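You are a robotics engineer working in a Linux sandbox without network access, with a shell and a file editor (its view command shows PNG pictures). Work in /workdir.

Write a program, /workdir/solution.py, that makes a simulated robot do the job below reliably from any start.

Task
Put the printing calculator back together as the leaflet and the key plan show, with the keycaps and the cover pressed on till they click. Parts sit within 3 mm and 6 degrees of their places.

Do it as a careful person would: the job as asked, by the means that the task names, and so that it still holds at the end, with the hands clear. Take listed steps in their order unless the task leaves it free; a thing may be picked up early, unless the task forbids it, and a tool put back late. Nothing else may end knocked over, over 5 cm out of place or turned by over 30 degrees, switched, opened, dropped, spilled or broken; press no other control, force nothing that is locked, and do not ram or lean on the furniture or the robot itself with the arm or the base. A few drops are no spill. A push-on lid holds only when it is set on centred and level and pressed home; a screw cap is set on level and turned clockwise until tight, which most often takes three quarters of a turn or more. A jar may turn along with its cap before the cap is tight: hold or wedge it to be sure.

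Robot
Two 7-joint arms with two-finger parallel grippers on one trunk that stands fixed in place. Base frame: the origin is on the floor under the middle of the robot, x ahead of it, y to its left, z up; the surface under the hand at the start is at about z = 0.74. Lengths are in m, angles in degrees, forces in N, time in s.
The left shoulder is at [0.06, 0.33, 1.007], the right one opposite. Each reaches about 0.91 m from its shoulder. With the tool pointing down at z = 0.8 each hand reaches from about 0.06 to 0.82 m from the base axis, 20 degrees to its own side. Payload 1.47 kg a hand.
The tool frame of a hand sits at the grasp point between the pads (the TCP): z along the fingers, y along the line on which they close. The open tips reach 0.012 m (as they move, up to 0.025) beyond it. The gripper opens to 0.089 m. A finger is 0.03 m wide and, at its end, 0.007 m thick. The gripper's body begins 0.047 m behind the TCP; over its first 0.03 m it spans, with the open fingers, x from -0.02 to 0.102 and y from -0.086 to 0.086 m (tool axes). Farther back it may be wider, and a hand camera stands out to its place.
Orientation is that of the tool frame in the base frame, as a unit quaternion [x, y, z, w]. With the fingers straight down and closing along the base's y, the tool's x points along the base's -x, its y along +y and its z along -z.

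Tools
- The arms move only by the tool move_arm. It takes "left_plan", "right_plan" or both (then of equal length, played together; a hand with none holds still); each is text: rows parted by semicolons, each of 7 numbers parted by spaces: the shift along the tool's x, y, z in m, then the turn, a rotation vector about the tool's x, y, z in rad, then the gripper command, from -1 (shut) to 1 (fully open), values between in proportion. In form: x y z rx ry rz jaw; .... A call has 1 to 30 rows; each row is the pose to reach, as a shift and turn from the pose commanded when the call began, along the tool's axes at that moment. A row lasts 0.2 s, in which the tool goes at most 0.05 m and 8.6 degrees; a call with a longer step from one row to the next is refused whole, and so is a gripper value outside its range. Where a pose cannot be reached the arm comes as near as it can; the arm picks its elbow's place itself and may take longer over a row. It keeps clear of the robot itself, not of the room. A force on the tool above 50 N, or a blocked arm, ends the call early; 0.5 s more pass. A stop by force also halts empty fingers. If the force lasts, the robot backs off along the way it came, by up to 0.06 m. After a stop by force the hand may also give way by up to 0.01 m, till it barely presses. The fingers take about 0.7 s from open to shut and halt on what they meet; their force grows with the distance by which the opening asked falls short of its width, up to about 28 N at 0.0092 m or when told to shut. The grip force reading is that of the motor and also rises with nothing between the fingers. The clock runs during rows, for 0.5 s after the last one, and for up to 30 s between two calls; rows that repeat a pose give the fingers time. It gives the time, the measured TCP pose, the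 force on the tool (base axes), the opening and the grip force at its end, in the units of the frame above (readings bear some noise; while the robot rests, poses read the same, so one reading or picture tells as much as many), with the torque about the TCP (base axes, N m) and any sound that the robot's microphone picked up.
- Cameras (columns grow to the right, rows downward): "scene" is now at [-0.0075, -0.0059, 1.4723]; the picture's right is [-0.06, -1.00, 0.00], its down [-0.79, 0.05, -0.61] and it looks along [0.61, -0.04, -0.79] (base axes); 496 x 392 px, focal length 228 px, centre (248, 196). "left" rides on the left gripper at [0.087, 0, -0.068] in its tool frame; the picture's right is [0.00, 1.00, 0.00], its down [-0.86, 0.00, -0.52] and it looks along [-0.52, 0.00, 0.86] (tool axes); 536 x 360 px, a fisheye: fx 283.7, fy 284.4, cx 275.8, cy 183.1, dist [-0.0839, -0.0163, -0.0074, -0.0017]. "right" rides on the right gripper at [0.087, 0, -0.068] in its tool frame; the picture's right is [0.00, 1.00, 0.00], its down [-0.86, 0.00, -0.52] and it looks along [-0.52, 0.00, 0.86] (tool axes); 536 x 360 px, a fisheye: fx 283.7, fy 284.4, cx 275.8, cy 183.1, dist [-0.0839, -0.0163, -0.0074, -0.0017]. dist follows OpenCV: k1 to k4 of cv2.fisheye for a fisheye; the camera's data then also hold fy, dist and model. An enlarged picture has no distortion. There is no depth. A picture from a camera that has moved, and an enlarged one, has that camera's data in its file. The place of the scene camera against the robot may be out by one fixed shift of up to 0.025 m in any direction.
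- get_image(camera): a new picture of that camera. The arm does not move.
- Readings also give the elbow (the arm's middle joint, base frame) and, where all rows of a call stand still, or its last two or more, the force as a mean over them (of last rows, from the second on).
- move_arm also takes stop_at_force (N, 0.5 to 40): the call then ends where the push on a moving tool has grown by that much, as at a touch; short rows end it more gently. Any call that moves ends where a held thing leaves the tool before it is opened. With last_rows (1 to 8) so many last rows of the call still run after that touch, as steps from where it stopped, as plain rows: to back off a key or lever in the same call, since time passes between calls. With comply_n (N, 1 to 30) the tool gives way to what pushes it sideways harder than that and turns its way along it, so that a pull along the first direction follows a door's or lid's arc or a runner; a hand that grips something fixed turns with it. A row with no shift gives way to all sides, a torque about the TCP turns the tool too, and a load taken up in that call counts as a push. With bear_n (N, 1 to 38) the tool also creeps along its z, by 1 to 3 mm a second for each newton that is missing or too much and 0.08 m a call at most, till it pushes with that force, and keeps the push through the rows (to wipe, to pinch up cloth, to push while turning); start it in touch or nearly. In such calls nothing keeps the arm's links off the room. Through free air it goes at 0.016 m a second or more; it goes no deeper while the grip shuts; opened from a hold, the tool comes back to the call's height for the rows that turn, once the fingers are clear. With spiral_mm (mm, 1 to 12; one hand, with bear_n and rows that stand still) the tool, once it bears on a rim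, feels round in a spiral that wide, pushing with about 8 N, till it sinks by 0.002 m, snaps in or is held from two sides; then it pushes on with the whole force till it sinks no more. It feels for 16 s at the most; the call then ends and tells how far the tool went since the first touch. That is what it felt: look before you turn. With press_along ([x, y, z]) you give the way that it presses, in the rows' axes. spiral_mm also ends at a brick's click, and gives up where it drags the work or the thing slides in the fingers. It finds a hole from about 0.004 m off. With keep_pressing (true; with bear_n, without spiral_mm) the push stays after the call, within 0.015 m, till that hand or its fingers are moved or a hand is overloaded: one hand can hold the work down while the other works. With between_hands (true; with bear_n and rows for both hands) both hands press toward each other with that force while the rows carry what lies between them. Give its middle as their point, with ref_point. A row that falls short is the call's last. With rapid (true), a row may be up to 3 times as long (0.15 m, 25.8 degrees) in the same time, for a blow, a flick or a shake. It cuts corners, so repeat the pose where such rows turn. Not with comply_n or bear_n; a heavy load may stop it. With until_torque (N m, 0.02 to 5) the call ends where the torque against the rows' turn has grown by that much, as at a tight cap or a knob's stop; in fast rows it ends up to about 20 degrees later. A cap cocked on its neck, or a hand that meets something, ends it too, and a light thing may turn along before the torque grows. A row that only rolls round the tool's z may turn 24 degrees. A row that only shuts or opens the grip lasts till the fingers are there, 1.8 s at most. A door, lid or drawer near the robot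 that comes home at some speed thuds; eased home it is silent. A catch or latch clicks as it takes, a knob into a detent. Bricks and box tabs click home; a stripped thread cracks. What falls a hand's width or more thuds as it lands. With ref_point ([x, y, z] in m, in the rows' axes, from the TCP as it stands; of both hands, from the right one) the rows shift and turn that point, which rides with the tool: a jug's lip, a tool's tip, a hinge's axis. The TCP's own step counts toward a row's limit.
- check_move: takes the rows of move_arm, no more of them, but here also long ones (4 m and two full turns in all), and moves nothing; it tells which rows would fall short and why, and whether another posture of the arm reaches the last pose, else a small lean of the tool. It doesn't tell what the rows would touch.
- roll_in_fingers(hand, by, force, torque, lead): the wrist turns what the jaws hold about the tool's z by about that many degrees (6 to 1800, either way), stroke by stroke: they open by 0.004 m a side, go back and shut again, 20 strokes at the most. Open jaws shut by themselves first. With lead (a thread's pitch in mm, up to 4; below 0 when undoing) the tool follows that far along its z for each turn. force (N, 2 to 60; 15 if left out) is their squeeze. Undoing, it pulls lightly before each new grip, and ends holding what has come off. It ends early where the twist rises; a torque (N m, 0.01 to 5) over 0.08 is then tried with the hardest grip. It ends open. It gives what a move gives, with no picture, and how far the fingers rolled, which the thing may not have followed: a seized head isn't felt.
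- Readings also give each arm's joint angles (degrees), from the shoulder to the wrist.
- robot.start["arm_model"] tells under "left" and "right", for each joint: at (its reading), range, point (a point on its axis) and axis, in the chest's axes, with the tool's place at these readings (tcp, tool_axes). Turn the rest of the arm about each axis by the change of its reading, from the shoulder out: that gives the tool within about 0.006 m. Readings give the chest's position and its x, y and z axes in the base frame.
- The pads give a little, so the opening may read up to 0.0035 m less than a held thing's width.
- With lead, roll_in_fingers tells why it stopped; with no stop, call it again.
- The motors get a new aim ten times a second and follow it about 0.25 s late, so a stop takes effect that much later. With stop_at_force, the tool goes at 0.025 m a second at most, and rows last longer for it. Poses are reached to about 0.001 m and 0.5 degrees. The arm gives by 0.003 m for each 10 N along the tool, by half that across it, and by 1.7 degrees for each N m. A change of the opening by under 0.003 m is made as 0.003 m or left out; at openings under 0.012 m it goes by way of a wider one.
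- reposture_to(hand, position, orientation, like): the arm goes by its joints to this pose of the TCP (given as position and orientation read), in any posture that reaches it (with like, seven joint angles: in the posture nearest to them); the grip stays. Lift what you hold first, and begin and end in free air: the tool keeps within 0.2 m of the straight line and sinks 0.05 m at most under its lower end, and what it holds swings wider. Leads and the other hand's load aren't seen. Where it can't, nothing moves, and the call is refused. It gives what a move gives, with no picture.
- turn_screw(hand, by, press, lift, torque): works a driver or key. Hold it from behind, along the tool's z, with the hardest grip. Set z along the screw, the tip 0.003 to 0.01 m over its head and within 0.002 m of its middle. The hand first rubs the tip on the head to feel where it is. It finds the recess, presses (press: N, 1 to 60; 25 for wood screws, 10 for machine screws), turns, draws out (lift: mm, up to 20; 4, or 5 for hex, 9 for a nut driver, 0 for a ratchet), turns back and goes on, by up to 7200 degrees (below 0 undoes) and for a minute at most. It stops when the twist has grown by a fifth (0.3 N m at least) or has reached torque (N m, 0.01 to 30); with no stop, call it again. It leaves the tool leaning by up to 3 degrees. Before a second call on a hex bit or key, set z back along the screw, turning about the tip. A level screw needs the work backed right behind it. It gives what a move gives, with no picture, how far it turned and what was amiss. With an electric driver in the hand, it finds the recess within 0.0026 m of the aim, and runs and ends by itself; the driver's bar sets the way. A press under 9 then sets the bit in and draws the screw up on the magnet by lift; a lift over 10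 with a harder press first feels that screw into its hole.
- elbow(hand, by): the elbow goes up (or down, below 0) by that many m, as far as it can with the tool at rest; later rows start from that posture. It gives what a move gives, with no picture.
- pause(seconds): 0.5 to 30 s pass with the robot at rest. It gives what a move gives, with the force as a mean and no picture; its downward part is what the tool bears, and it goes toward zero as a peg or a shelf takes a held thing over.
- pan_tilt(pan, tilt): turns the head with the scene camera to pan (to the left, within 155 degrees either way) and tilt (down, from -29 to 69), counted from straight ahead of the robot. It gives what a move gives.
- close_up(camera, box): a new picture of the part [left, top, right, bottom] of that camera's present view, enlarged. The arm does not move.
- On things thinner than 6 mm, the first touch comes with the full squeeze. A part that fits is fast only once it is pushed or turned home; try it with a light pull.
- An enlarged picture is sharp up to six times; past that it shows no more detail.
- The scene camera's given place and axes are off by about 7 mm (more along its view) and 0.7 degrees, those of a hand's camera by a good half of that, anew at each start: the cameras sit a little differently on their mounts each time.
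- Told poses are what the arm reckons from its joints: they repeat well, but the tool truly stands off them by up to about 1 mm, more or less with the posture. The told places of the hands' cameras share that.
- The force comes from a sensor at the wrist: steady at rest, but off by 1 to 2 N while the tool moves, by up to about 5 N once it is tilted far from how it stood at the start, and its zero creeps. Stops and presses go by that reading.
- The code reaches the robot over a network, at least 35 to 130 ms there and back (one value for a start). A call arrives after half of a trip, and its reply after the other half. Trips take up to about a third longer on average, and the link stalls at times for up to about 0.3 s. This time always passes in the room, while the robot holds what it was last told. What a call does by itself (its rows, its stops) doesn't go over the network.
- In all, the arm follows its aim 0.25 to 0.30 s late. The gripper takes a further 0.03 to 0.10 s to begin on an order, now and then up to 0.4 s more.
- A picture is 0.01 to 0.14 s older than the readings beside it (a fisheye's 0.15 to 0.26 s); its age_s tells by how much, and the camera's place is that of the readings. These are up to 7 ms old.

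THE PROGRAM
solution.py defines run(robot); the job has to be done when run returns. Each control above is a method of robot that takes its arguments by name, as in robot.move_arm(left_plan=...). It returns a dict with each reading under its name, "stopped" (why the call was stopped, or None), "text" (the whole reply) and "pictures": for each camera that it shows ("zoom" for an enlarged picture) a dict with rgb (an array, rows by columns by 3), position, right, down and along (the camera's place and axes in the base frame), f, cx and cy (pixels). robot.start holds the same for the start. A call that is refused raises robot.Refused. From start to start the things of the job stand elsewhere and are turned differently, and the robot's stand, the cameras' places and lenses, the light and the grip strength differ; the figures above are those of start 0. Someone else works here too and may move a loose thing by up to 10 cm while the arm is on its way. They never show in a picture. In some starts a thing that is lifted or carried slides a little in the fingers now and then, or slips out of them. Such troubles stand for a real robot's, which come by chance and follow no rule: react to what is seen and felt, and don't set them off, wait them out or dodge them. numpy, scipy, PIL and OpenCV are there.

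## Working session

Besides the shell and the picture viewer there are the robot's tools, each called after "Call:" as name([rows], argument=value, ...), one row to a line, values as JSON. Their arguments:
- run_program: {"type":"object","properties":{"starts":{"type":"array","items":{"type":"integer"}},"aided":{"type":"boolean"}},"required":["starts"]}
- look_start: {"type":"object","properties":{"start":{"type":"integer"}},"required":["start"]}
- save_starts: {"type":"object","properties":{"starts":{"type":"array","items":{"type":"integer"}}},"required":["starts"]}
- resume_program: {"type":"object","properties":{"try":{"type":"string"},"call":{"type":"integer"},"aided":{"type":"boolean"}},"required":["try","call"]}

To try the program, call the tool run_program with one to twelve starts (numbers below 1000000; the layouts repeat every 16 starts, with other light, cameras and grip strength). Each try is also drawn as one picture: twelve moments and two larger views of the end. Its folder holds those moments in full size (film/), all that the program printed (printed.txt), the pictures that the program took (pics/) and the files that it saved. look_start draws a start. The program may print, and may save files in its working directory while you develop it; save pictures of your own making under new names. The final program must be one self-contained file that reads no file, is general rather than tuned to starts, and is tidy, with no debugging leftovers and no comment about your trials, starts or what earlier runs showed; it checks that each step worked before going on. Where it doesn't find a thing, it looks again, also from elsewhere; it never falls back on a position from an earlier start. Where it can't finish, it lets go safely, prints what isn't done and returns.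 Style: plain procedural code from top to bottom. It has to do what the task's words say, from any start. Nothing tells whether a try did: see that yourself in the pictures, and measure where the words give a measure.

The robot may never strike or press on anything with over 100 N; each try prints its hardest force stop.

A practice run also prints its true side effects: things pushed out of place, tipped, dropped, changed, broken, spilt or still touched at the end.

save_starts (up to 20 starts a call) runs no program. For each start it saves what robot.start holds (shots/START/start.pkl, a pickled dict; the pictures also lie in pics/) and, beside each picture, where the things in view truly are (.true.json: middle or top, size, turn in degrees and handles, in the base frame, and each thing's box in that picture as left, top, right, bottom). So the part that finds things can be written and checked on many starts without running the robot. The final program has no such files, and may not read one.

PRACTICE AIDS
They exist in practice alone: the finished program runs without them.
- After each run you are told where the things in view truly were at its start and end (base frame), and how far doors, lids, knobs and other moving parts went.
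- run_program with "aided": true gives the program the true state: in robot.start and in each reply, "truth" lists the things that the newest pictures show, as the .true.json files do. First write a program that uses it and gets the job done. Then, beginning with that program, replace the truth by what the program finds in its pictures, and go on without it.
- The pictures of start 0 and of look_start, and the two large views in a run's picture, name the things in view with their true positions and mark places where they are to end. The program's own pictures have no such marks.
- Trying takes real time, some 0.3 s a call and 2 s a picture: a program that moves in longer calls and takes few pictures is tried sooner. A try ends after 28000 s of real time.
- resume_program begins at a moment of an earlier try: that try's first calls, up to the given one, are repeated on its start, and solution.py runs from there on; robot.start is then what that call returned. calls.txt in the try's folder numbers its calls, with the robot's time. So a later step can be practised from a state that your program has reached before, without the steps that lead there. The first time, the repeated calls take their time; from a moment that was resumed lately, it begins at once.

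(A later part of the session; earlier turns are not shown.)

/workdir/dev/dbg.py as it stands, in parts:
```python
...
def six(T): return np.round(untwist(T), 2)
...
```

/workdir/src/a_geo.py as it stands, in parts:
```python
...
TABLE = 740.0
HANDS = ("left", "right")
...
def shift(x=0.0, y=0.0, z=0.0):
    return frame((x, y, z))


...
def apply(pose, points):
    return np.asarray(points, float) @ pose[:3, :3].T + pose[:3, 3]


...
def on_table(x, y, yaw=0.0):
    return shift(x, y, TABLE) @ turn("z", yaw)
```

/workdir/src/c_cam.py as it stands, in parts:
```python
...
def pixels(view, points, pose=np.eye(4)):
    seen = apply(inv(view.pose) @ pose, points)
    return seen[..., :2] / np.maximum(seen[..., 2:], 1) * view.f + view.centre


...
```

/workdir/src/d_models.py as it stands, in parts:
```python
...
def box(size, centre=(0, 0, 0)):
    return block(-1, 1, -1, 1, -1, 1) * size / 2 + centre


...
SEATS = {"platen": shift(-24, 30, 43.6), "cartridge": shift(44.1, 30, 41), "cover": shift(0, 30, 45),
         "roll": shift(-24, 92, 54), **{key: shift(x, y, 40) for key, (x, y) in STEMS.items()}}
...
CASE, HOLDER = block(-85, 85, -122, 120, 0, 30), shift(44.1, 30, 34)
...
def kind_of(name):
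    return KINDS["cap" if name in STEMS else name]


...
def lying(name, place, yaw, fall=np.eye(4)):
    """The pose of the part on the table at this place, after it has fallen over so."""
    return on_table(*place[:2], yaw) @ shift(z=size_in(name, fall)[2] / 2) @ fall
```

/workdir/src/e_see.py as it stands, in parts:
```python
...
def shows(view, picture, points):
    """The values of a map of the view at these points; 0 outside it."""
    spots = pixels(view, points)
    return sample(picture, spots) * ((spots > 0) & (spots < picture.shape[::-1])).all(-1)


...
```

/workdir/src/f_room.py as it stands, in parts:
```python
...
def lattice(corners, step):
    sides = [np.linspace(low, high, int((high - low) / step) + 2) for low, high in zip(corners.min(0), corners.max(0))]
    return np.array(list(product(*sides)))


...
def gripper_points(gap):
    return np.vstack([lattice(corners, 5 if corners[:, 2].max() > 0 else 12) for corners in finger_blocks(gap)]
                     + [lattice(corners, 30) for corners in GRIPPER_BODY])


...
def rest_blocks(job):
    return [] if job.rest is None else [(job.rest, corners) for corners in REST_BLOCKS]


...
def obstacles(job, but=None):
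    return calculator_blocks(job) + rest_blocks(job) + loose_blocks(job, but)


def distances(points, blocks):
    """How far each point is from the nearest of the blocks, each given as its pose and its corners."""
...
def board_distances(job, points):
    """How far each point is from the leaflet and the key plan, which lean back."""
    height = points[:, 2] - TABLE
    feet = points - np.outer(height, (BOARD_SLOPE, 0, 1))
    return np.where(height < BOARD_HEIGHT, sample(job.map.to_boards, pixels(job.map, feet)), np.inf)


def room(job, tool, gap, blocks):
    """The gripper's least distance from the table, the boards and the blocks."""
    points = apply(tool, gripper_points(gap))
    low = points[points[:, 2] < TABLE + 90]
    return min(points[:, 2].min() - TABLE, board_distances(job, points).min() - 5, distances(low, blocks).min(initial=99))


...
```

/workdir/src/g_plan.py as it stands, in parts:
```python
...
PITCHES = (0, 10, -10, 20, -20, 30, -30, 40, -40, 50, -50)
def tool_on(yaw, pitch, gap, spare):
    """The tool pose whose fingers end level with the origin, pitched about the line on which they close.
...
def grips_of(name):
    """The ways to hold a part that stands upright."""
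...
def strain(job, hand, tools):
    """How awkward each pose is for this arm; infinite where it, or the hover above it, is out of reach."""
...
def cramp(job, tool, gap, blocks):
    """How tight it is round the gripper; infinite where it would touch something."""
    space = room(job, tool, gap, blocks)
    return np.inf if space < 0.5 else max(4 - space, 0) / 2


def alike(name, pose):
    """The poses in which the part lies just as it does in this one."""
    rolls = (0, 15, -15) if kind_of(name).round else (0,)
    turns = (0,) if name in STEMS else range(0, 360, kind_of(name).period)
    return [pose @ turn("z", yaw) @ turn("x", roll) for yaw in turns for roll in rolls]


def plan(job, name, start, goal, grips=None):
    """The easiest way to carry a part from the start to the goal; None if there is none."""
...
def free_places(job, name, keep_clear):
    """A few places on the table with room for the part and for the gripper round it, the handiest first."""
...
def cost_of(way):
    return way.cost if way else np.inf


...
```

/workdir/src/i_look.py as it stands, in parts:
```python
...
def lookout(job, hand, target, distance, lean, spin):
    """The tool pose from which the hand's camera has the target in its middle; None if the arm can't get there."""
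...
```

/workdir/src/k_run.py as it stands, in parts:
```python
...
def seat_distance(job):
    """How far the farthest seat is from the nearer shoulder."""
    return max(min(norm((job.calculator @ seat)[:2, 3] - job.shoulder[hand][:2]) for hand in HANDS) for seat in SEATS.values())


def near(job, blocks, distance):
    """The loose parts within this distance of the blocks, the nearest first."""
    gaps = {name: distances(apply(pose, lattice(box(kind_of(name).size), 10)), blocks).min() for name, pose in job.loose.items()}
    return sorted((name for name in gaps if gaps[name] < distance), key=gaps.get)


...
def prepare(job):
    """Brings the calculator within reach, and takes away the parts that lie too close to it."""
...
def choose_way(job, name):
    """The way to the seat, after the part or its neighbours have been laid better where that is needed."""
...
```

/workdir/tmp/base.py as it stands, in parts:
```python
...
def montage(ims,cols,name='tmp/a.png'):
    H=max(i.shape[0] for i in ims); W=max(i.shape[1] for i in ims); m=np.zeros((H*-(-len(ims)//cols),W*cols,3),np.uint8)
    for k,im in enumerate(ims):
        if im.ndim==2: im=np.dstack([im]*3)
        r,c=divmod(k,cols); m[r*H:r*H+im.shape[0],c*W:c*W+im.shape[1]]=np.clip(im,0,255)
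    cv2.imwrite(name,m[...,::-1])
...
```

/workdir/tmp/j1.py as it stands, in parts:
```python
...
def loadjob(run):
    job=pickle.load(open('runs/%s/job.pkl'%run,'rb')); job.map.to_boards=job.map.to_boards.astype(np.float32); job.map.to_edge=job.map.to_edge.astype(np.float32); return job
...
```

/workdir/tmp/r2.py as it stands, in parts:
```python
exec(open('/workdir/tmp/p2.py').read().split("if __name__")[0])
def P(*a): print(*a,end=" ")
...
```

```bash
cd /workdir && cat > tmp/p2.py <<'E'
exec(open('/workdir/tmp/j1.py').read().split("if __name__")[0])
def P(*a): pass
def tell(*a): pass
def lean(t): return np.degrees(np.arccos(min(1,-t[2,2])))
LOG=[]
def carry(job,way):
    if way is None: LOG.append('nocarry'); return False
    LOG.append('c'+way.name[:3]); job.loose[way.name]=way.goal; return True
def go(*a): return True
def survey(job): return True
def measure_calculator(*a): return True
def grasp(job,way):
    LOG.append('DRAG%.0f'%way.cost); job.calculator=way.goal@inv(HOLDER); return False
def press_cost(job,name):
    kind, blocks = kind_of(name), obstacles(job)
    spots = [SEATS[name] @ shift(z=kind.size[2] / 2) @ tool_on(yaw, pitch, 0, 0) for yaw in range(0, 360, 90) for pitch in PITCHES[:9]]
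    return min(strain(job, hand, tool) + cramp(job, tool, 0, blocks) for tool in job.calculator @ spots for hand in HANDS)
RUNS=[r.split('/')[1] for r in sorted(glob.glob('runs/022_*/job.pkl'))]
def make(seed):
    rng=np.random.default_rng(seed); run=RUNS[seed%len(RUNS)]; job=loadjob(run); job.failed=[]; c0=job.calculator
    for k in range(1000):
        job.calculator=on_table(rng.uniform(400,850),rng.uniform(-280,250),rng.uniform(-180,180))
        pts=apply(job.calculator,lattice(CASE,10))
        if board_distances(job,pts).min()>15 and shows(job.map,job.map.to_edge,pts*(1,1,0)+(0,0,TABLE)).min()>10 and distances(pts,rest_blocks(job)).min()>15: break
    for name in near(job,[(job.calculator,CASE)],15):
        del job.loose[name]
        for k in range(1000):
            p=lying(name,(rng.uniform(330,850),rng.uniform(-500,430)),rng.uniform(-180,180)); pts=apply(p,lattice(box(kind_of(name).size),8))
            if distances(pts,obstacles(job)).min()>15 and board_distances(job,pts).min()>15 and shows(job.map,job.map.to_edge,pts).min()>20: break
        job.loose[name]=p
    return job,run
if __name__=='__main__':
  for seed in eval(sys.argv[1]):
    job,run=make(seed); LOG.clear(); t0=time.time(); c=six(job.calculator)[[0,1,5]].round(); sd=seat_distance(job)
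    target = apply(job.calculator, (0, -25, 35))
    looks=[sum(lookout(job, hand, target, distance, le, spin) is not None for spin, distance, le in product(range(-120, 121, 30), (205, 330), (0.15, 0.55, 1.0))) for hand in HANDS]
    prepare(job); out=[]; worst=0; pw=0; ml=0
    for name in SEATS:
        way=None
        for k in range(3): way=way or choose_way(job,name)
        if way is None: out.append(name[:4]+':NONE')
        else: worst=max(worst,way.cost); ml=max(ml,lean(way.goal@way.grip.pose))
        del job.loose[name]
        if kind_of(name).clicks: pw=max(pw,press_cost(job,name))
        job.fitted.append(name)
    print(seed,run[-2:],c,'sd %.0f->%.0f'%(sd,seat_distance(job)),looks,'worst %.1f lean %.0f press %.1f'%(worst,ml,pw),' '.join(out),' '.join(LOG),'%.0fs'%(time.time()-t0),flush=True)
E
(timeout 550 python tmp/p2.py 'range(0,60,2)' > tmp/p2a.txt 2>&1 &) ; timeout 550 python tmp/p2.py 'range(1,60,2)' > tmp/p2b.txt 2>&1; sleep 5; cat tmp/p2a.txt tmp/p2b.txt | cut -c1-200
```

```text
0 66 [673. 107.  16.] sd 715->715 [53, 46] worst 6.6 lean 20 press 1.1  crol c8 6s
2 68 [ 696.   18. -126.] sd 789->789 [51, 49] worst 4.2 lean 30 press 1.7  c00 cpla crol c9 c4 14s
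4 70 [824.  -9. 171.] sd 887->716 [36, 35] worst 6.5 lean 20 press 1.0  c00 c2 c4 c8 c0 c5 DRAG6 c9 9s
6 72 [569. 243.  48.] sd 604->604 [46, 40] worst 5.7 lean 10 press 0.2  ccar ccov c9 c3 c0 c. 17s
8 80 [547. 243. -65.] sd 561->561 [34, 49] worst 5.9 lean 0 press 0.3  ccar ccov crol 3s
10 67 [710. 166. -27.] sd 720->720 [53, 37] worst 4.4 lean 10 press 0.2 cove:NONE cpla ccar c4 4s
12 69 [ 513.  222. -112.] sd 560->560 [30, 51] worst 6.2 lean 0 press 0.2  crol c8 c. 10s
14 71 [ 658.  116. -157.] sd 717->717 [54, 44] worst 4.4 lean 10 press 0.3  crol c3 c. 8s
16 73 [ 655.  -52. -146.] sd 712->712 [51, 54] worst 3.4 lean 0 press 1.0   2s
18 66 [580. 100. -79.] sd 634->634 [48, 53] worst 6.7 lean 20 press 0.3  c8 c9 7s
20 68 [ 763.  151. -178.] sd 778->778 [49, 30] worst 7.8 lean 20 press 2.6 roll:NONE 7:NONE 8:NONE cpla ccar ccov c7 c7 c7 c7 c7 c7 c7 c7 c7 c7 c7 c7 c7 c7 c7 c7 c7 c7 c8 c8 c8 c8 c8 c8 c8 c8 c8 c8 c8
22 70 [694. -37. 176.] sd 766->766 [49, 49] worst 9.4 lean 30 press 2.4  c7 c9 c1 c0 21s
24 72 [628.  19.  25.] sd 660->660 [51, 53] worst 5.6 lean 10 press 0.2  ccov 2s
26 80 [516.  12. 125.] sd 650->650 [50, 50] worst 3.8 lean 0 press 0.2   2s
28 67 [532. 234. 175.] sd 540->540 [34, 42] worst 5.2 lean 15 press 0.2  c5 c1 c00 c. 8s
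30 69 [ 506.  -53. -147.] sd 583->583 [50, 48] worst 4.3 lean 0 press 0.2   2s
32 71 [545.  84. 170.] sd 594->594 [48, 54] worst 5.3 lean 10 press 0.2  c4 3s
34 73 [ 574.  210. -147.] sd 613->613 [47, 43] worst 5.3 lean 10 press 0.3 0:NONE c7 c9 c5 c6 21s
36 66 [582.  82.   4.] sd 615->615 [52, 54] worst 6.7 lean 20 press 0.3   2s
38 68 [ 686.  214. -166.] sd 700->700 [54, 35] worst 8.6 lean 30 press 0.2  c00 cpla crol c8 c4 c6 c1 c2 c0 10s
40 70 [728.  88. 159.] sd 778->778 [49, 36] worst 12.4 lean 50 press 2.6  c7 c8 c9 c5 c1 c2 22s
42 72 [ 502.   14. -157.] sd 577->577 [47, 50] worst 3.6 lean 0 press 0.3   2s
44 80 [524.  82.  96.] sd 645->645 [48, 52] worst 3.6 lean 0 press 0.3 3:NONE  12s
46 67 [ 680.  215. -149.] sd 711->711 [52, 36] worst 7.9 lean 30 press 0.3  cpla c7 c5 c6 c00 9s
1 67 [ 630.  224. -128.] sd 673->673 [50, 38] worst 6.9 lean 20 press 0.3  cpla c4 c5 c1 c00 c. 14s
3 69 [451. -73.   6.] sd 521->521 [49, 34] worst 4.7 lean 10 press 0.2   3s
5 71 [596. 236. 143.] sd 646->646 [50, 34] worst 5.9 lean 20 press 0.3  ccar ccov c7 c8 c1 c. 11s
7 73 [ 611. -119.  -80.] sd 684->684 [51, 50] worst 4.4 lean 10 press 0.2   3s
9 66 [752. 244. 175.] sd 759->759 [51, 22] worst 6.7 lean 20 press 2.0 roll:NONE 7:NONE 8:NONE cpla ccov c7 c7 c7 c7 c7 c7 c7 c7 c7 c7 c7 c7 c7 c7 c7 c7 c7 c7 c8 c8 c8 c8 c8 c8 c8 c8 c8 c8 c8 c8 c8 c8
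11 68 [755.  75.   4.] sd 770->770 [44, 38] worst 8.5 lean 20 press 2.5 cove:NONE c4 cpla ccar crol c8 c2 17s
13 70 [766. -16. -91.] sd 861->861 [40, 45] worst 8.6 lean 45 press 4.1 cove:NONE c4 c8 c00 6s
15 72 [ 664. -148.  108.] sd 738->738 [38, 52] worst 7.2 lean 10 press 1.7  c7 c8 c9 c4 c5 c0 19s
17 80 [593.  44.  85.] sd 712->712 [54, 53] worst 4.8 lean 10 press 1.0   3s
19 67 [589. 211. -81.] sd 622->622 [48, 47] worst 9.0 lean 30 press 0.2  cpla c1 c2 c. 9s
21 69 [440.  54. 173.] sd 512->512 [34, 50] worst 5.7 lean 10 press 0.2 plat:NONE c9 23s
23 71 [612. -60. -54.] sd 689->689 [53, 51] worst 4.1 lean 10 press 0.2  c3 5s
25 73 [502. 126. 150.] sd 562->562 [34, 53] worst 4.7 lean 0 press 0.2  c2 c0 5s
27 66 [581.  63. -68.] sd 639->639 [50, 54] worst 6.4 lean 20 press 0.3  c9 c2 c3 8s
29 68 [742. 235.  39.] sd 765->765 [51, 24] worst 6.8 lean 20 press 2.8 cove:NONE cpla ccar crol c4 c6 c3 c0 8s
31 70 [ 613.   79. -166.] sd 682->682 [52, 51] worst 6.7 lean 20 press 0.3  c5 c0 5s
33 72 [600.  21. 147.] sd 693->693 [54, 53] worst 5.7 lean 10 press 0.3   2s
35 80 [604. 201. 112.] sd 677->677 [50, 36] worst 6.4 lean 10 press 0.3  ccar c6 c2 c0 9s
37 67 [ 717.   71. -155.] sd 788->788 [51, 38] worst 5.9 lean 30 press 1.9  c00 4s
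39 69 [538.  27. 105.] sd 677->677 [50, 52] worst 3.4 lean 0 press 0.3  c9 5s
41 71 [630.  39. -58.] sd 693->693 [54, 54] worst 3.4 lean 20 press 0.2  c4 c00 6s
43 73 [ 535.   12. -162.] sd 600->600 [48, 52] worst 3.2 lean 0 press 0.3   2s
45 66 [658.   0.  95.] sd 773->773 [51, 49] worst 7.8 lean 30 press 2.7   3s
47 68 [734. 119. -13.] sd 748->748 [50, 38] worst 4.7 lean 10 press 1.1  cpla ccar ccov crol c9 c4 6s
49 70 [ 681.   68. -175.] sd 722->722 [53, 45] worst 6.6 lean 20 press 1.1  c9 c5 c0 7s
51 72 [ 500.  137. -102.] sd 568->568 [34, 54] worst 3.7 lean 5 press 0.2  c7 3s
53 80 [449. 204.  -4.] sd 446->446 [24, 54] worst 6.1 lean 10 press 0.2  c8 5s
55 67 [ 717.  222. -156.] sd 739->739 [54, 30] worst 3.7 lean 20 press 0.7  cpla ccar ccov c7 c00 c. 8s
57 69 [ 553.  -71. -124.] sd 626->626 [52, 48] worst 6.8 lean 20 press 0.2   2s
59 71 [ 556.  -94. -111.] sd 632->632 [54, 48] worst 4.1 lean 0 press 0.3   2s
```

```bash
cd /workdir && cat > tmp/p3.py <<'E'
exec(open('/workdir/tmp/p2.py').read().split("if __name__")[0])
def picture(job,title):
    im=np.zeros((*job.map.to_edge.shape,3),np.uint8); im[job.map.to_edge>0]=(110,80,50); im[job.map.to_boards==0]=(200,200,255)
    flat=lambda pts: pixels(job.map,pts*(1,1,0)+(0,0,TABLE)).astype(np.int32)
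    for p,c in obstacles(job): cv2.polylines(im,[cv2.convexHull(flat(apply(p,c)))],True,(0,255,0),2)
    im=np.ascontiguousarray(np.rot90(im))
    for n,p in job.loose.items():
        x,y=flat(p[None,:3,3])[0]; cv2.putText(im,n[:3],(int(y)+10,im.shape[0]-int(x)),0,0.8,(255,255,0),2)
    cv2.putText(im,title,(10,40),0,1.3,(255,0,0),3)
    return cv2.resize(im,None,fx=.46,fy=.46,interpolation=cv2.INTER_AREA)
if __name__=='__main__':
    montage([picture(make(s)[0],str(s)) for s in eval(sys.argv[1])],3)
E
timeout 200 python tmp/p3.py 10,11,13,29,20,9,34,44,21
```

```text
Traceback (most recent call last):
  File "/workdir/tmp/p3.py", line 1, in <module>
    exec(open('/workdir/tmp/p2.py').read().split("if __name__")[0])
    ~~~~^^^^^^^^^^^^^^^^^^^^^^^^^^^^^^^^^^^^^^^^^^^^^^^^^^^^^^^^^^^
  File "<string>", line 1
    exec(open('/workdir/tmp/j1.py').read().split("
                                                 ^
SyntaxError: unterminated string literal (detected at line 1)
```

View /workdir/tmp/a.png

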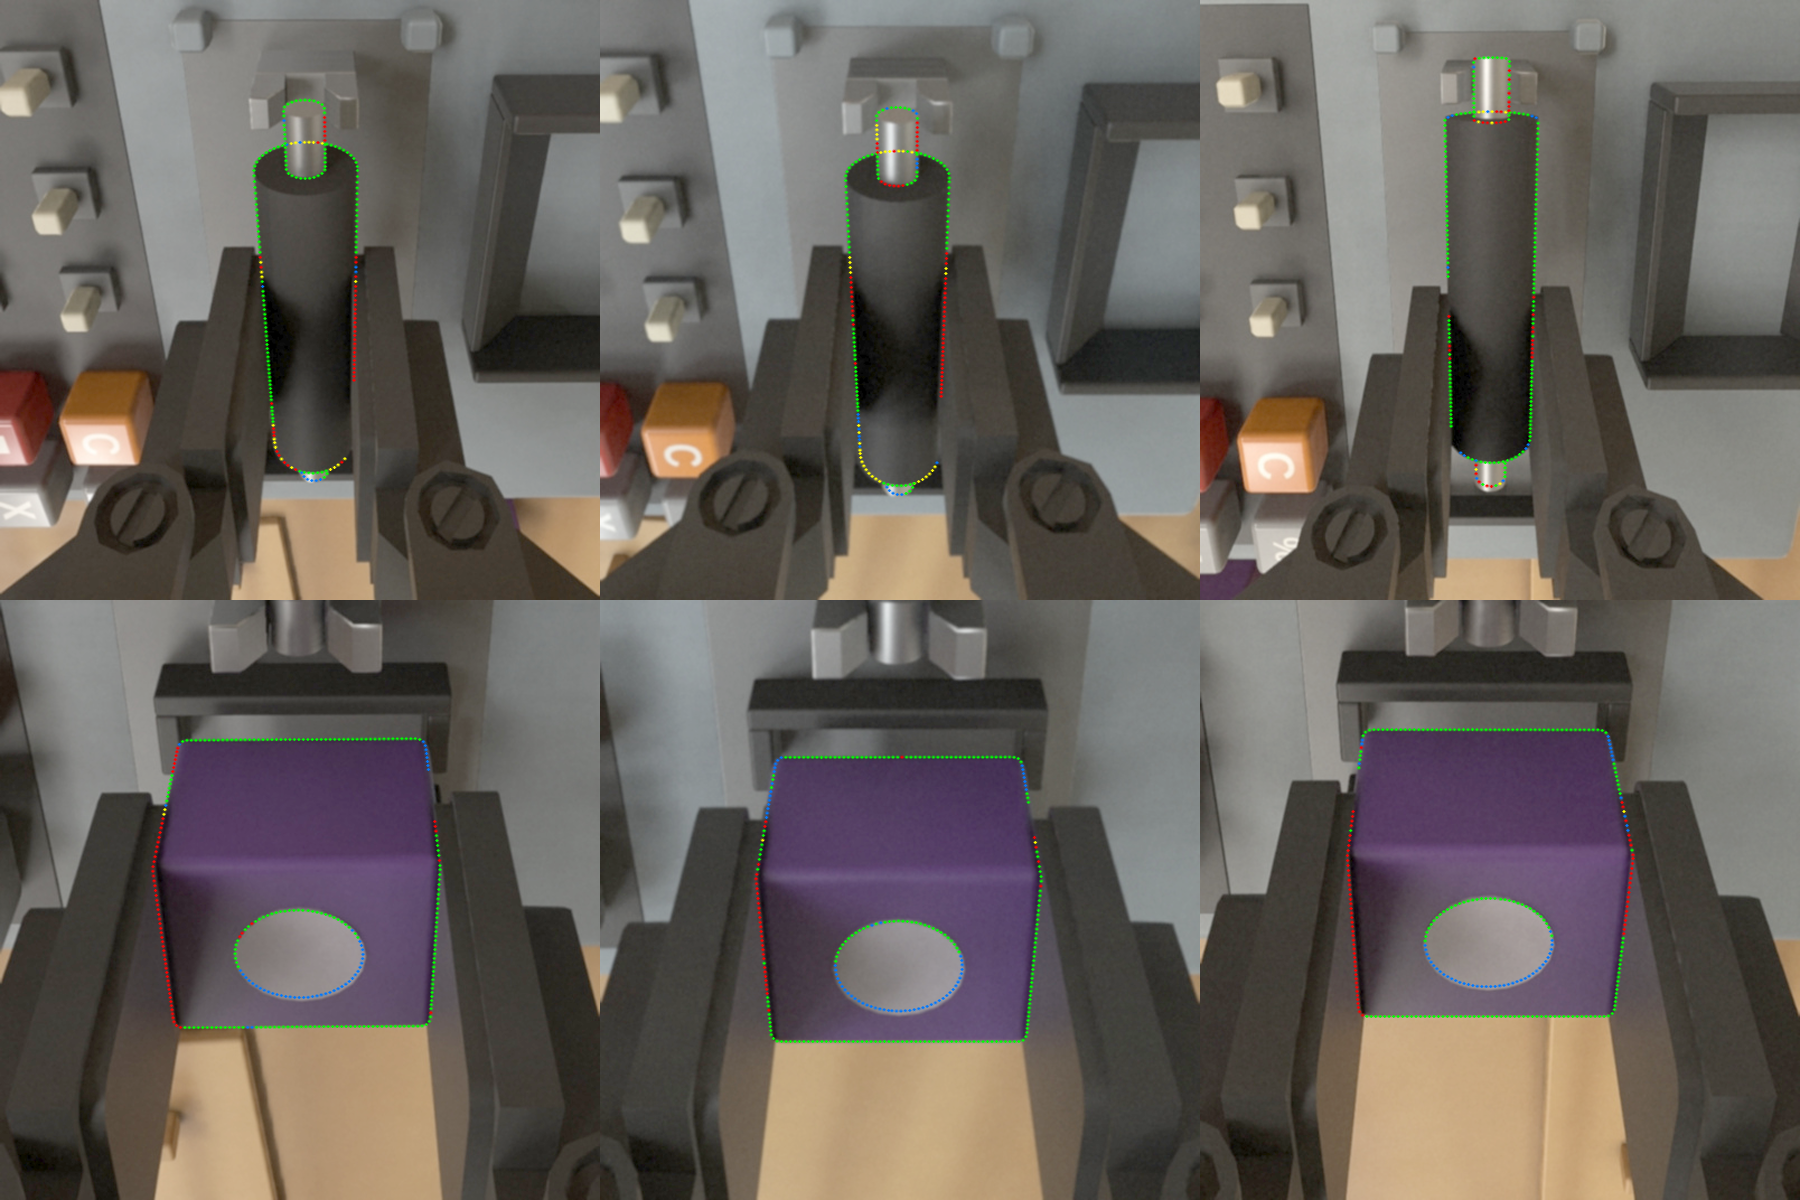

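```bash
cd /workdir && sed -i '1s/.*/exec(open("\/workdir\/tmp\/p2.py").read().rsplit("if __name"+"__",1)[0])/' tmp/p3.py && timeout 200 python tmp/p3.py 10,11,13,29,20,9,34,44,21 && python -c "
import cv2; im=cv2.imread('/workdir/tmp/a.png'); cv2.imwrite('/workdir/tmp/a.png',cv2.resize(im,None,fx=.8,fy=.8,interpolation=cv2.INTER_AREA))"
```

```text
(no output)
```

View /workdir/tmp/a.png

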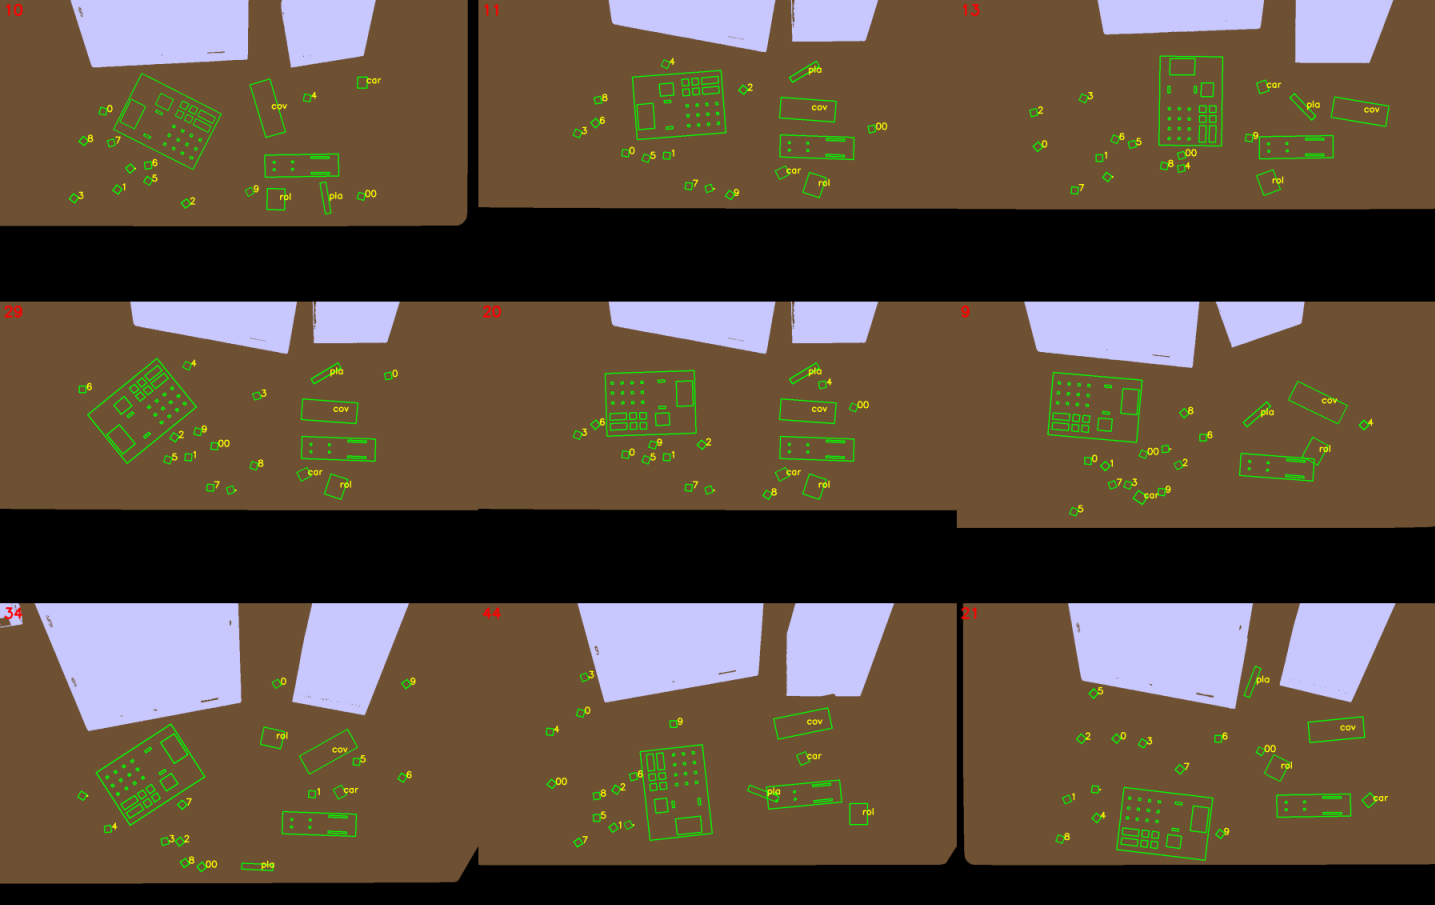

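```bash
cd /workdir && cat > tmp/p4.py <<'E'
exec(open("/workdir/tmp/p2.py").read().rsplit("if __name"+"__",1)[0])
for seed,name in ((10,'cover'),(11,'cover'),(29,'cover'),(13,'cover'),(20,'roll'),(9,'roll'),(20,'7')):
    job,run=make(seed)
    for n in list(SEATS)[:list(SEATS).index(name)]: del job.loose[n]; job.fitted.append(n)
    goal=job.calculator@shift(z=kind_of(name).free)@SEATS[name]; blocks=obstacles(job,but=name)
    for tag,pose in (('goal',goal),('start',job.loose[name])):
      for hand in HANDS:
        R=[]
        for g in grips_of(name):
            for p in alike(name,pose):
                t=p@g.pose; c=strain(job,hand,t)
                if c<np.inf: R.append((round(float(c+cramp(job,t,g.gap,blocks)),1),round(float(room(job,t,g.gap,blocks)),1),round(float(board_distances(job,apply(t,gripper_points(g.gap))).min())),round(lean(t))))
        print(seed,name,tag,hand,len(R),sum(r[0]<np.inf for r in R),sorted(R)[:2],sorted(R,key=lambda r:-r[1])[:1])
    print('  places',[p[:2].tolist() for p in free_places(job,name,[])])
E
timeout 300 python tmp/p4.py
```

```text
10 cover goal left 50 50 [(0.0, 7.5, 122, 0), (0.0, 7.5, 140, 0)] [(8.0, 7.8, 159, 40)]
10 cover goal right 0 0 [] []
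10 cover start left 16 11 [(5.6, 20.1, 138, 40), (5.6, 24.1, 140, 40)] [(5.6, 24.1, 140, 40)]
10 cover start right 32 32 [(0.5, 19.8, 109, 0), (0.5, 23.8, 111, 0)] [(4.0, 24.1, 122, 40)]
  places [[700.0, -400.0], [620.0, -460.0]]
11 cover goal left 62 62 [(1.0, 7.5, 212, 10), (1.1, 3.5, 183, 0)] [(7.8, 7.8, 220, 40)]
11 cover goal right 32 32 [(3.7, 7.7, 235, 30), (3.9, 3.7, 233, 30)] [(8.2, 7.8, 220, 40)]
11 cover start left 0 0 [] []
11 cover start right 100 97 [(0.4, 20.5, 148, 0), (0.4, 20.5, 149, 0)] [(4.5, 24.8, 149, 40)]
  places [[620.0, 480.0]]
29 cover goal left 80 80 [(0.1, 7.5, 232, 0), (0.1, 7.5, 245, 0)] [(2.7, 8.0, 242, 10)]
29 cover goal right 6 6 [(7.3, 7.8, 272, 40), (7.5, 3.8, 270, 40)] [(7.3, 7.8, 272, 40)]
29 cover start left 0 0 [] []
29 cover start right 100 97 [(0.4, 20.5, 148, 0), (0.4, 20.5, 149, 0)] [(4.5, 24.8, 149, 40)]
  places [[620.0, 460.0]]
13 cover goal left 0 0 [] []
13 cover goal right 0 0 [] []
13 cover start left 0 0 [] []
13 cover start right 96 95 [(0.7, 19.9, 99, 0), (0.7, 20.0, 93, 0)] [(5.3, 24.3, 85, 40)]
  places []
20 roll goal left 44 0 [(inf, 0.0, 150, 18), (inf, 0.0, 150, 18)] [(inf, 0.0, 150, 18)]
20 roll goal right 28 0 [(inf, 0.0, 162, 33), (inf, 0.0, 162, 33)] [(inf, 0.0, 162, 33)]
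20 roll start left 72 62 [(6.2, 10.5, 370, 25), (6.2, 10.5, 370, 25)] [(8.3, 26.4, 337, 35)]
20 roll start right 236 218 [(0.0, 19.6, 344, 0), (0.0, 19.6, 344, 0)] [(4.0, 26.4, 371, 35)]
  places [[580.0, -100.0], [680.0, -80.0], [580.0, 320.0], [580.0, 420.0], [540.0, 120.0]]
9 roll goal left 32 0 [(inf, 0.0, 103, 18), (inf, 0.0, 103, 18)] [(inf, 0.0, 108, 10)]
9 roll goal right 8 0 [(inf, 0.0, 135, 42), (inf, 0.0, 135, 42)] [(inf, 0.0, 135, 42)]
9 roll start left 0 0 [] []
9 roll start right 214 210 [(0.6, 23.3, 317, 6), (0.6, 23.3, 317, 6)] [(3.9, 26.0, 324, 35)]
  places [[520.0, -40.0], [700.0, -140.0], [700.0, -240.0], [560.0, 360.0], [500.0, -140.0]]
20 7 goal left 30 0 [(inf, 0.0, 138, 20), (inf, 0.0, 140, 20)] [(inf, 0.0, 146, 20)]
20 7 goal right 0 0 [] []
20 7 start left 244 224 [(0.0, 5.1, 338, 0), (0.0, 5.1, 346, 0)] [(7.6, 9.2, 399, 40)]
20 7 start right 212 200 [(0.2, 5.1, 338, 0), (0.2, 5.1, 346, 0)] [(7.4, 9.2, 399, 40)]
  places [[560.0, 60.0], [560.0, -80.0], [660.0, -60.0], [560.0, 240.0], [560.0, -220.0]]
```

```bash
cd /workdir && cat > tmp/p5.py <<'E'
exec(open("/workdir/tmp/p2.py").read().rsplit("if __name"+"__",1)[0])
def seat_costs(job):
    out=[]
    for count,name in enumerate(SEATS):
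        then=SimpleNamespace(**{**vars(job),"fitted":list(SEATS)[:count],"loose":{}})
        seat=job.calculator@shift(z=kind_of(name).free)@SEATS[name]
        w=plan(then,name,seat,seat); out.append((cost_of(w),lean(w.goal@w.grip.pose) if w else 99))
    return np.array(out)
seen=set()
for r in sorted(glob.glob('runs/02[12]_*/job.pkl')):
    run=r.split('/')[1]; n=int(run.split('start')[1])%16
    if n in seen: continue
    seen.add(n); job=loadjob(run); job.failed=[]; t0=time.time(); c=seat_costs(job)
    print(n,six(job.calculator)[[0,1,5]].round(),round(seat_distance(job)),c[:,0].round().tolist(),c[:,1].max().round(),'%.1fs'%(time.time()-t0))
for seed in (2,4,20,22,40,9,11,13,29,37,45,38,15):
    job,run=make(seed); c=seat_costs(job); print('s',seed,six(job.calculator)[[0,1,5]].round(),round(seat_distance(job)),c[:,0].round().tolist(),c[:,1].max().round())
E
timeout 400 python tmp/p5.py
```

```text
6 [807. -29. 179.] 868 [7.0, 4.0, 6.0, inf, inf, inf, inf, 14.0, 12.0, 10.0, 13.0, 11.0, 9.0, 12.0, 10.0, 9.0] 99.0 0.6s
8 [634. -68. -93.] 724 [0.0, 1.0, 1.0, 2.0, 1.0, 4.0, 4.0, 1.0, 4.0, 4.0, 1.0, 4.0, 4.0, 1.0, 4.0, 4.0] 10.0 0.8s
10 [ 529. -151.   89.] 598 [1.0, 1.0, 1.0, 0.0, 1.0, 4.0, 4.0, 1.0, 4.0, 4.0, 1.0, 4.0, 4.0, 1.0, 4.0, 4.0] 0.0 0.7s
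11 [596. -50. -90.] 697 [0.0, 1.0, 1.0, 1.0, 1.0, 4.0, 4.0, 1.0, 4.0, 4.0, 1.0, 4.0, 4.0, 1.0, 4.0, 4.0] 0.0 0.8s
12 [595. -74. -91.] 687 [0.0, 1.0, 1.0, 0.0, 1.0, 4.0, 4.0, 1.0, 4.0, 4.0, 1.0, 4.0, 4.0, 1.0, 4.0, 4.0] 0.0 0.8s
13 [455. -58.  70.] 543 [0.0, 1.0, 1.0, 0.0, 1.0, 4.0, 4.0, 1.0, 4.0, 4.0, 1.0, 4.0, 4.0, 1.0, 4.0, 4.0] 0.0 0.8s
14 [581. -59. -94.] 679 [0.0, 1.0, 1.0, 0.0, 1.0, 4.0, 4.0, 1.0, 4.0, 4.0, 1.0, 4.0, 4.0, 1.0, 4.0, 4.0] 0.0 0.8s
15 [ 540.   63. -175.] 594 [0.0, 1.0, 1.0, 0.0, 1.0, 5.0, 5.0, 1.0, 4.0, 4.0, 1.0, 4.0, 4.0, 1.0, 4.0, 4.0] 0.0 0.7s
0 [546.  -1. -90.] 654 [0.0, 1.0, 1.0, 0.0, 1.0, 4.0, 4.0, 1.0, 4.0, 4.0, 1.0, 4.0, 4.0, 1.0, 4.0, 4.0] 0.0 0.8s
2 [603. -10. -90.] 709 [0.0, 1.0, 1.0, 1.0, 1.0, 4.0, 4.0, 1.0, 4.0, 4.0, 1.0, 4.0, 4.0, 1.0, 4.0, 4.0] 5.0 0.8s
3 [648.  63. -95.] 727 [1.0, 1.0, 1.0, 2.0, 1.0, 4.0, 4.0, 1.0, 4.0, 4.0, 1.0, 4.0, 4.0, 1.0, 4.0, 4.0] 10.0 0.7s
4 [699. -72. -89.] 783 [4.0, 2.0, 4.0, 5.0, 1.0, 4.0, 4.0, 1.0, 4.0, 4.0, 1.0, 4.0, 4.0, 1.0, 4.0, 4.0] 25.0 0.7s
5 [ 587. -103.  -92.] 667 [0.0, 1.0, 1.0, 0.0, 1.0, 4.0, 4.0, 1.0, 4.0, 4.0, 1.0, 4.0, 4.0, 1.0, 4.0, 4.0] 0.0 0.7s
7 [517. -60. -94.] 621 [0.0, 1.0, 1.0, 0.0, 1.0, 4.0, 4.0, 1.0, 4.0, 4.0, 1.0, 4.0, 4.0, 1.0, 4.0, 4.0] 0.0 0.8s
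9 [485. -16. -82.] 599 [0.0, 1.0, 1.0, 0.0, 1.0, 4.0, 4.0, 1.0, 4.0, 4.0, 1.0, 4.0, 4.0, 1.0, 4.0, 4.0] 0.0 0.9s
s 2 [ 696.   18. -126.] 789 [4.0, 2.0, 3.0, 6.0, 2.0, 5.0, 4.0, 1.0, 4.0, 4.0, 1.0, 4.0, 4.0, 1.0, 4.0, 4.0] 25.0
s 4 [824.  -9. 171.] 887 [8.0, 6.0, 8.0, inf, inf, inf, inf, 15.0, 12.0, 10.0, 14.0, 12.0, 10.0, 14.0, 12.0, 10.0] 99.0
s 20 [ 763.  151. -178.] 778 [4.0, 1.0, 2.0, inf, inf, inf, 9.0, 7.0, 7.0, 6.0, 7.0, 7.0, 6.0, 7.0, 6.0, 6.0] 99.0
s 22 [694. -37. 176.] 766 [2.0, 1.0, 1.0, 1.0, 8.0, 8.0, 7.0, 7.0, 7.0, 6.0, 7.0, 6.0, 6.0, 7.0, 6.0, 5.0] 30.0
s 40 [728.  88. 159.] 778 [2.0, 0.0, 2.0, 3.0, 14.0, 14.0, 12.0, 7.0, 7.0, 6.0, 7.0, 7.0, 6.0, 7.0, 7.0, 6.0] 50.0
s 9 [752. 244. 175.] 759 [2.0, 0.0, 2.0, inf, inf, inf, 6.0, 7.0, 6.0, 5.0, 7.0, 6.0, 5.0, 7.0, 6.0, 6.0] 99.0
s 11 [755.  75.   4.] 770 [1.0, 5.0, 3.0, 1.0, 2.0, 8.0, 9.0, 3.0, 7.0, 7.0, 4.0, 7.0, 7.0, 3.0, 6.0, 7.0] 20.0
s 13 [766. -16. -91.] 861 [8.0, 9.0, inf, 11.0, 4.0, 7.0, 7.0, 3.0, 6.0, 6.0, 1.0, 6.0, 6.0, 1.0, 4.0, 4.0] 99.0
s 29 [742. 235.  39.] 765 [0.0, 2.0, 1.0, 0.0, 1.0, 4.0, 6.0, 1.0, 6.0, 6.0, 3.0, 7.0, 7.0, 4.0, 7.0, 8.0] 20.0
s 37 [ 717.   71. -155.] 788 [4.0, 2.0, 3.0, 7.0, 4.0, 6.0, 5.0, 3.0, 5.0, 4.0, 2.0, 4.0, 4.0, 1.0, 4.0, 4.0] 25.0
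s 45 [658.   0.  95.] 773 [0.0, 1.0, 1.0, 0.0, 1.0, 5.0, 5.0, 2.0, 6.0, 6.0, 3.0, 7.0, 7.0, 4.0, 7.0, 8.0] 20.0
s 38 [ 686.  214. -166.] 700 [0.0, 1.0, 1.0, 2.0, 1.0, 5.0, 5.0, 1.0, 4.0, 4.0, 2.0, 4.0, 4.0, 2.0, 4.0, 4.0] 0.0
s 15 [ 664. -148.  108.] 738 [1.0, 1.0, 1.0, 0.0, 1.0, 4.0, 4.0, 1.0, 4.0, 4.0, 2.0, 6.0, 6.0, 3.0, 6.0, 6.0] 10.0
```

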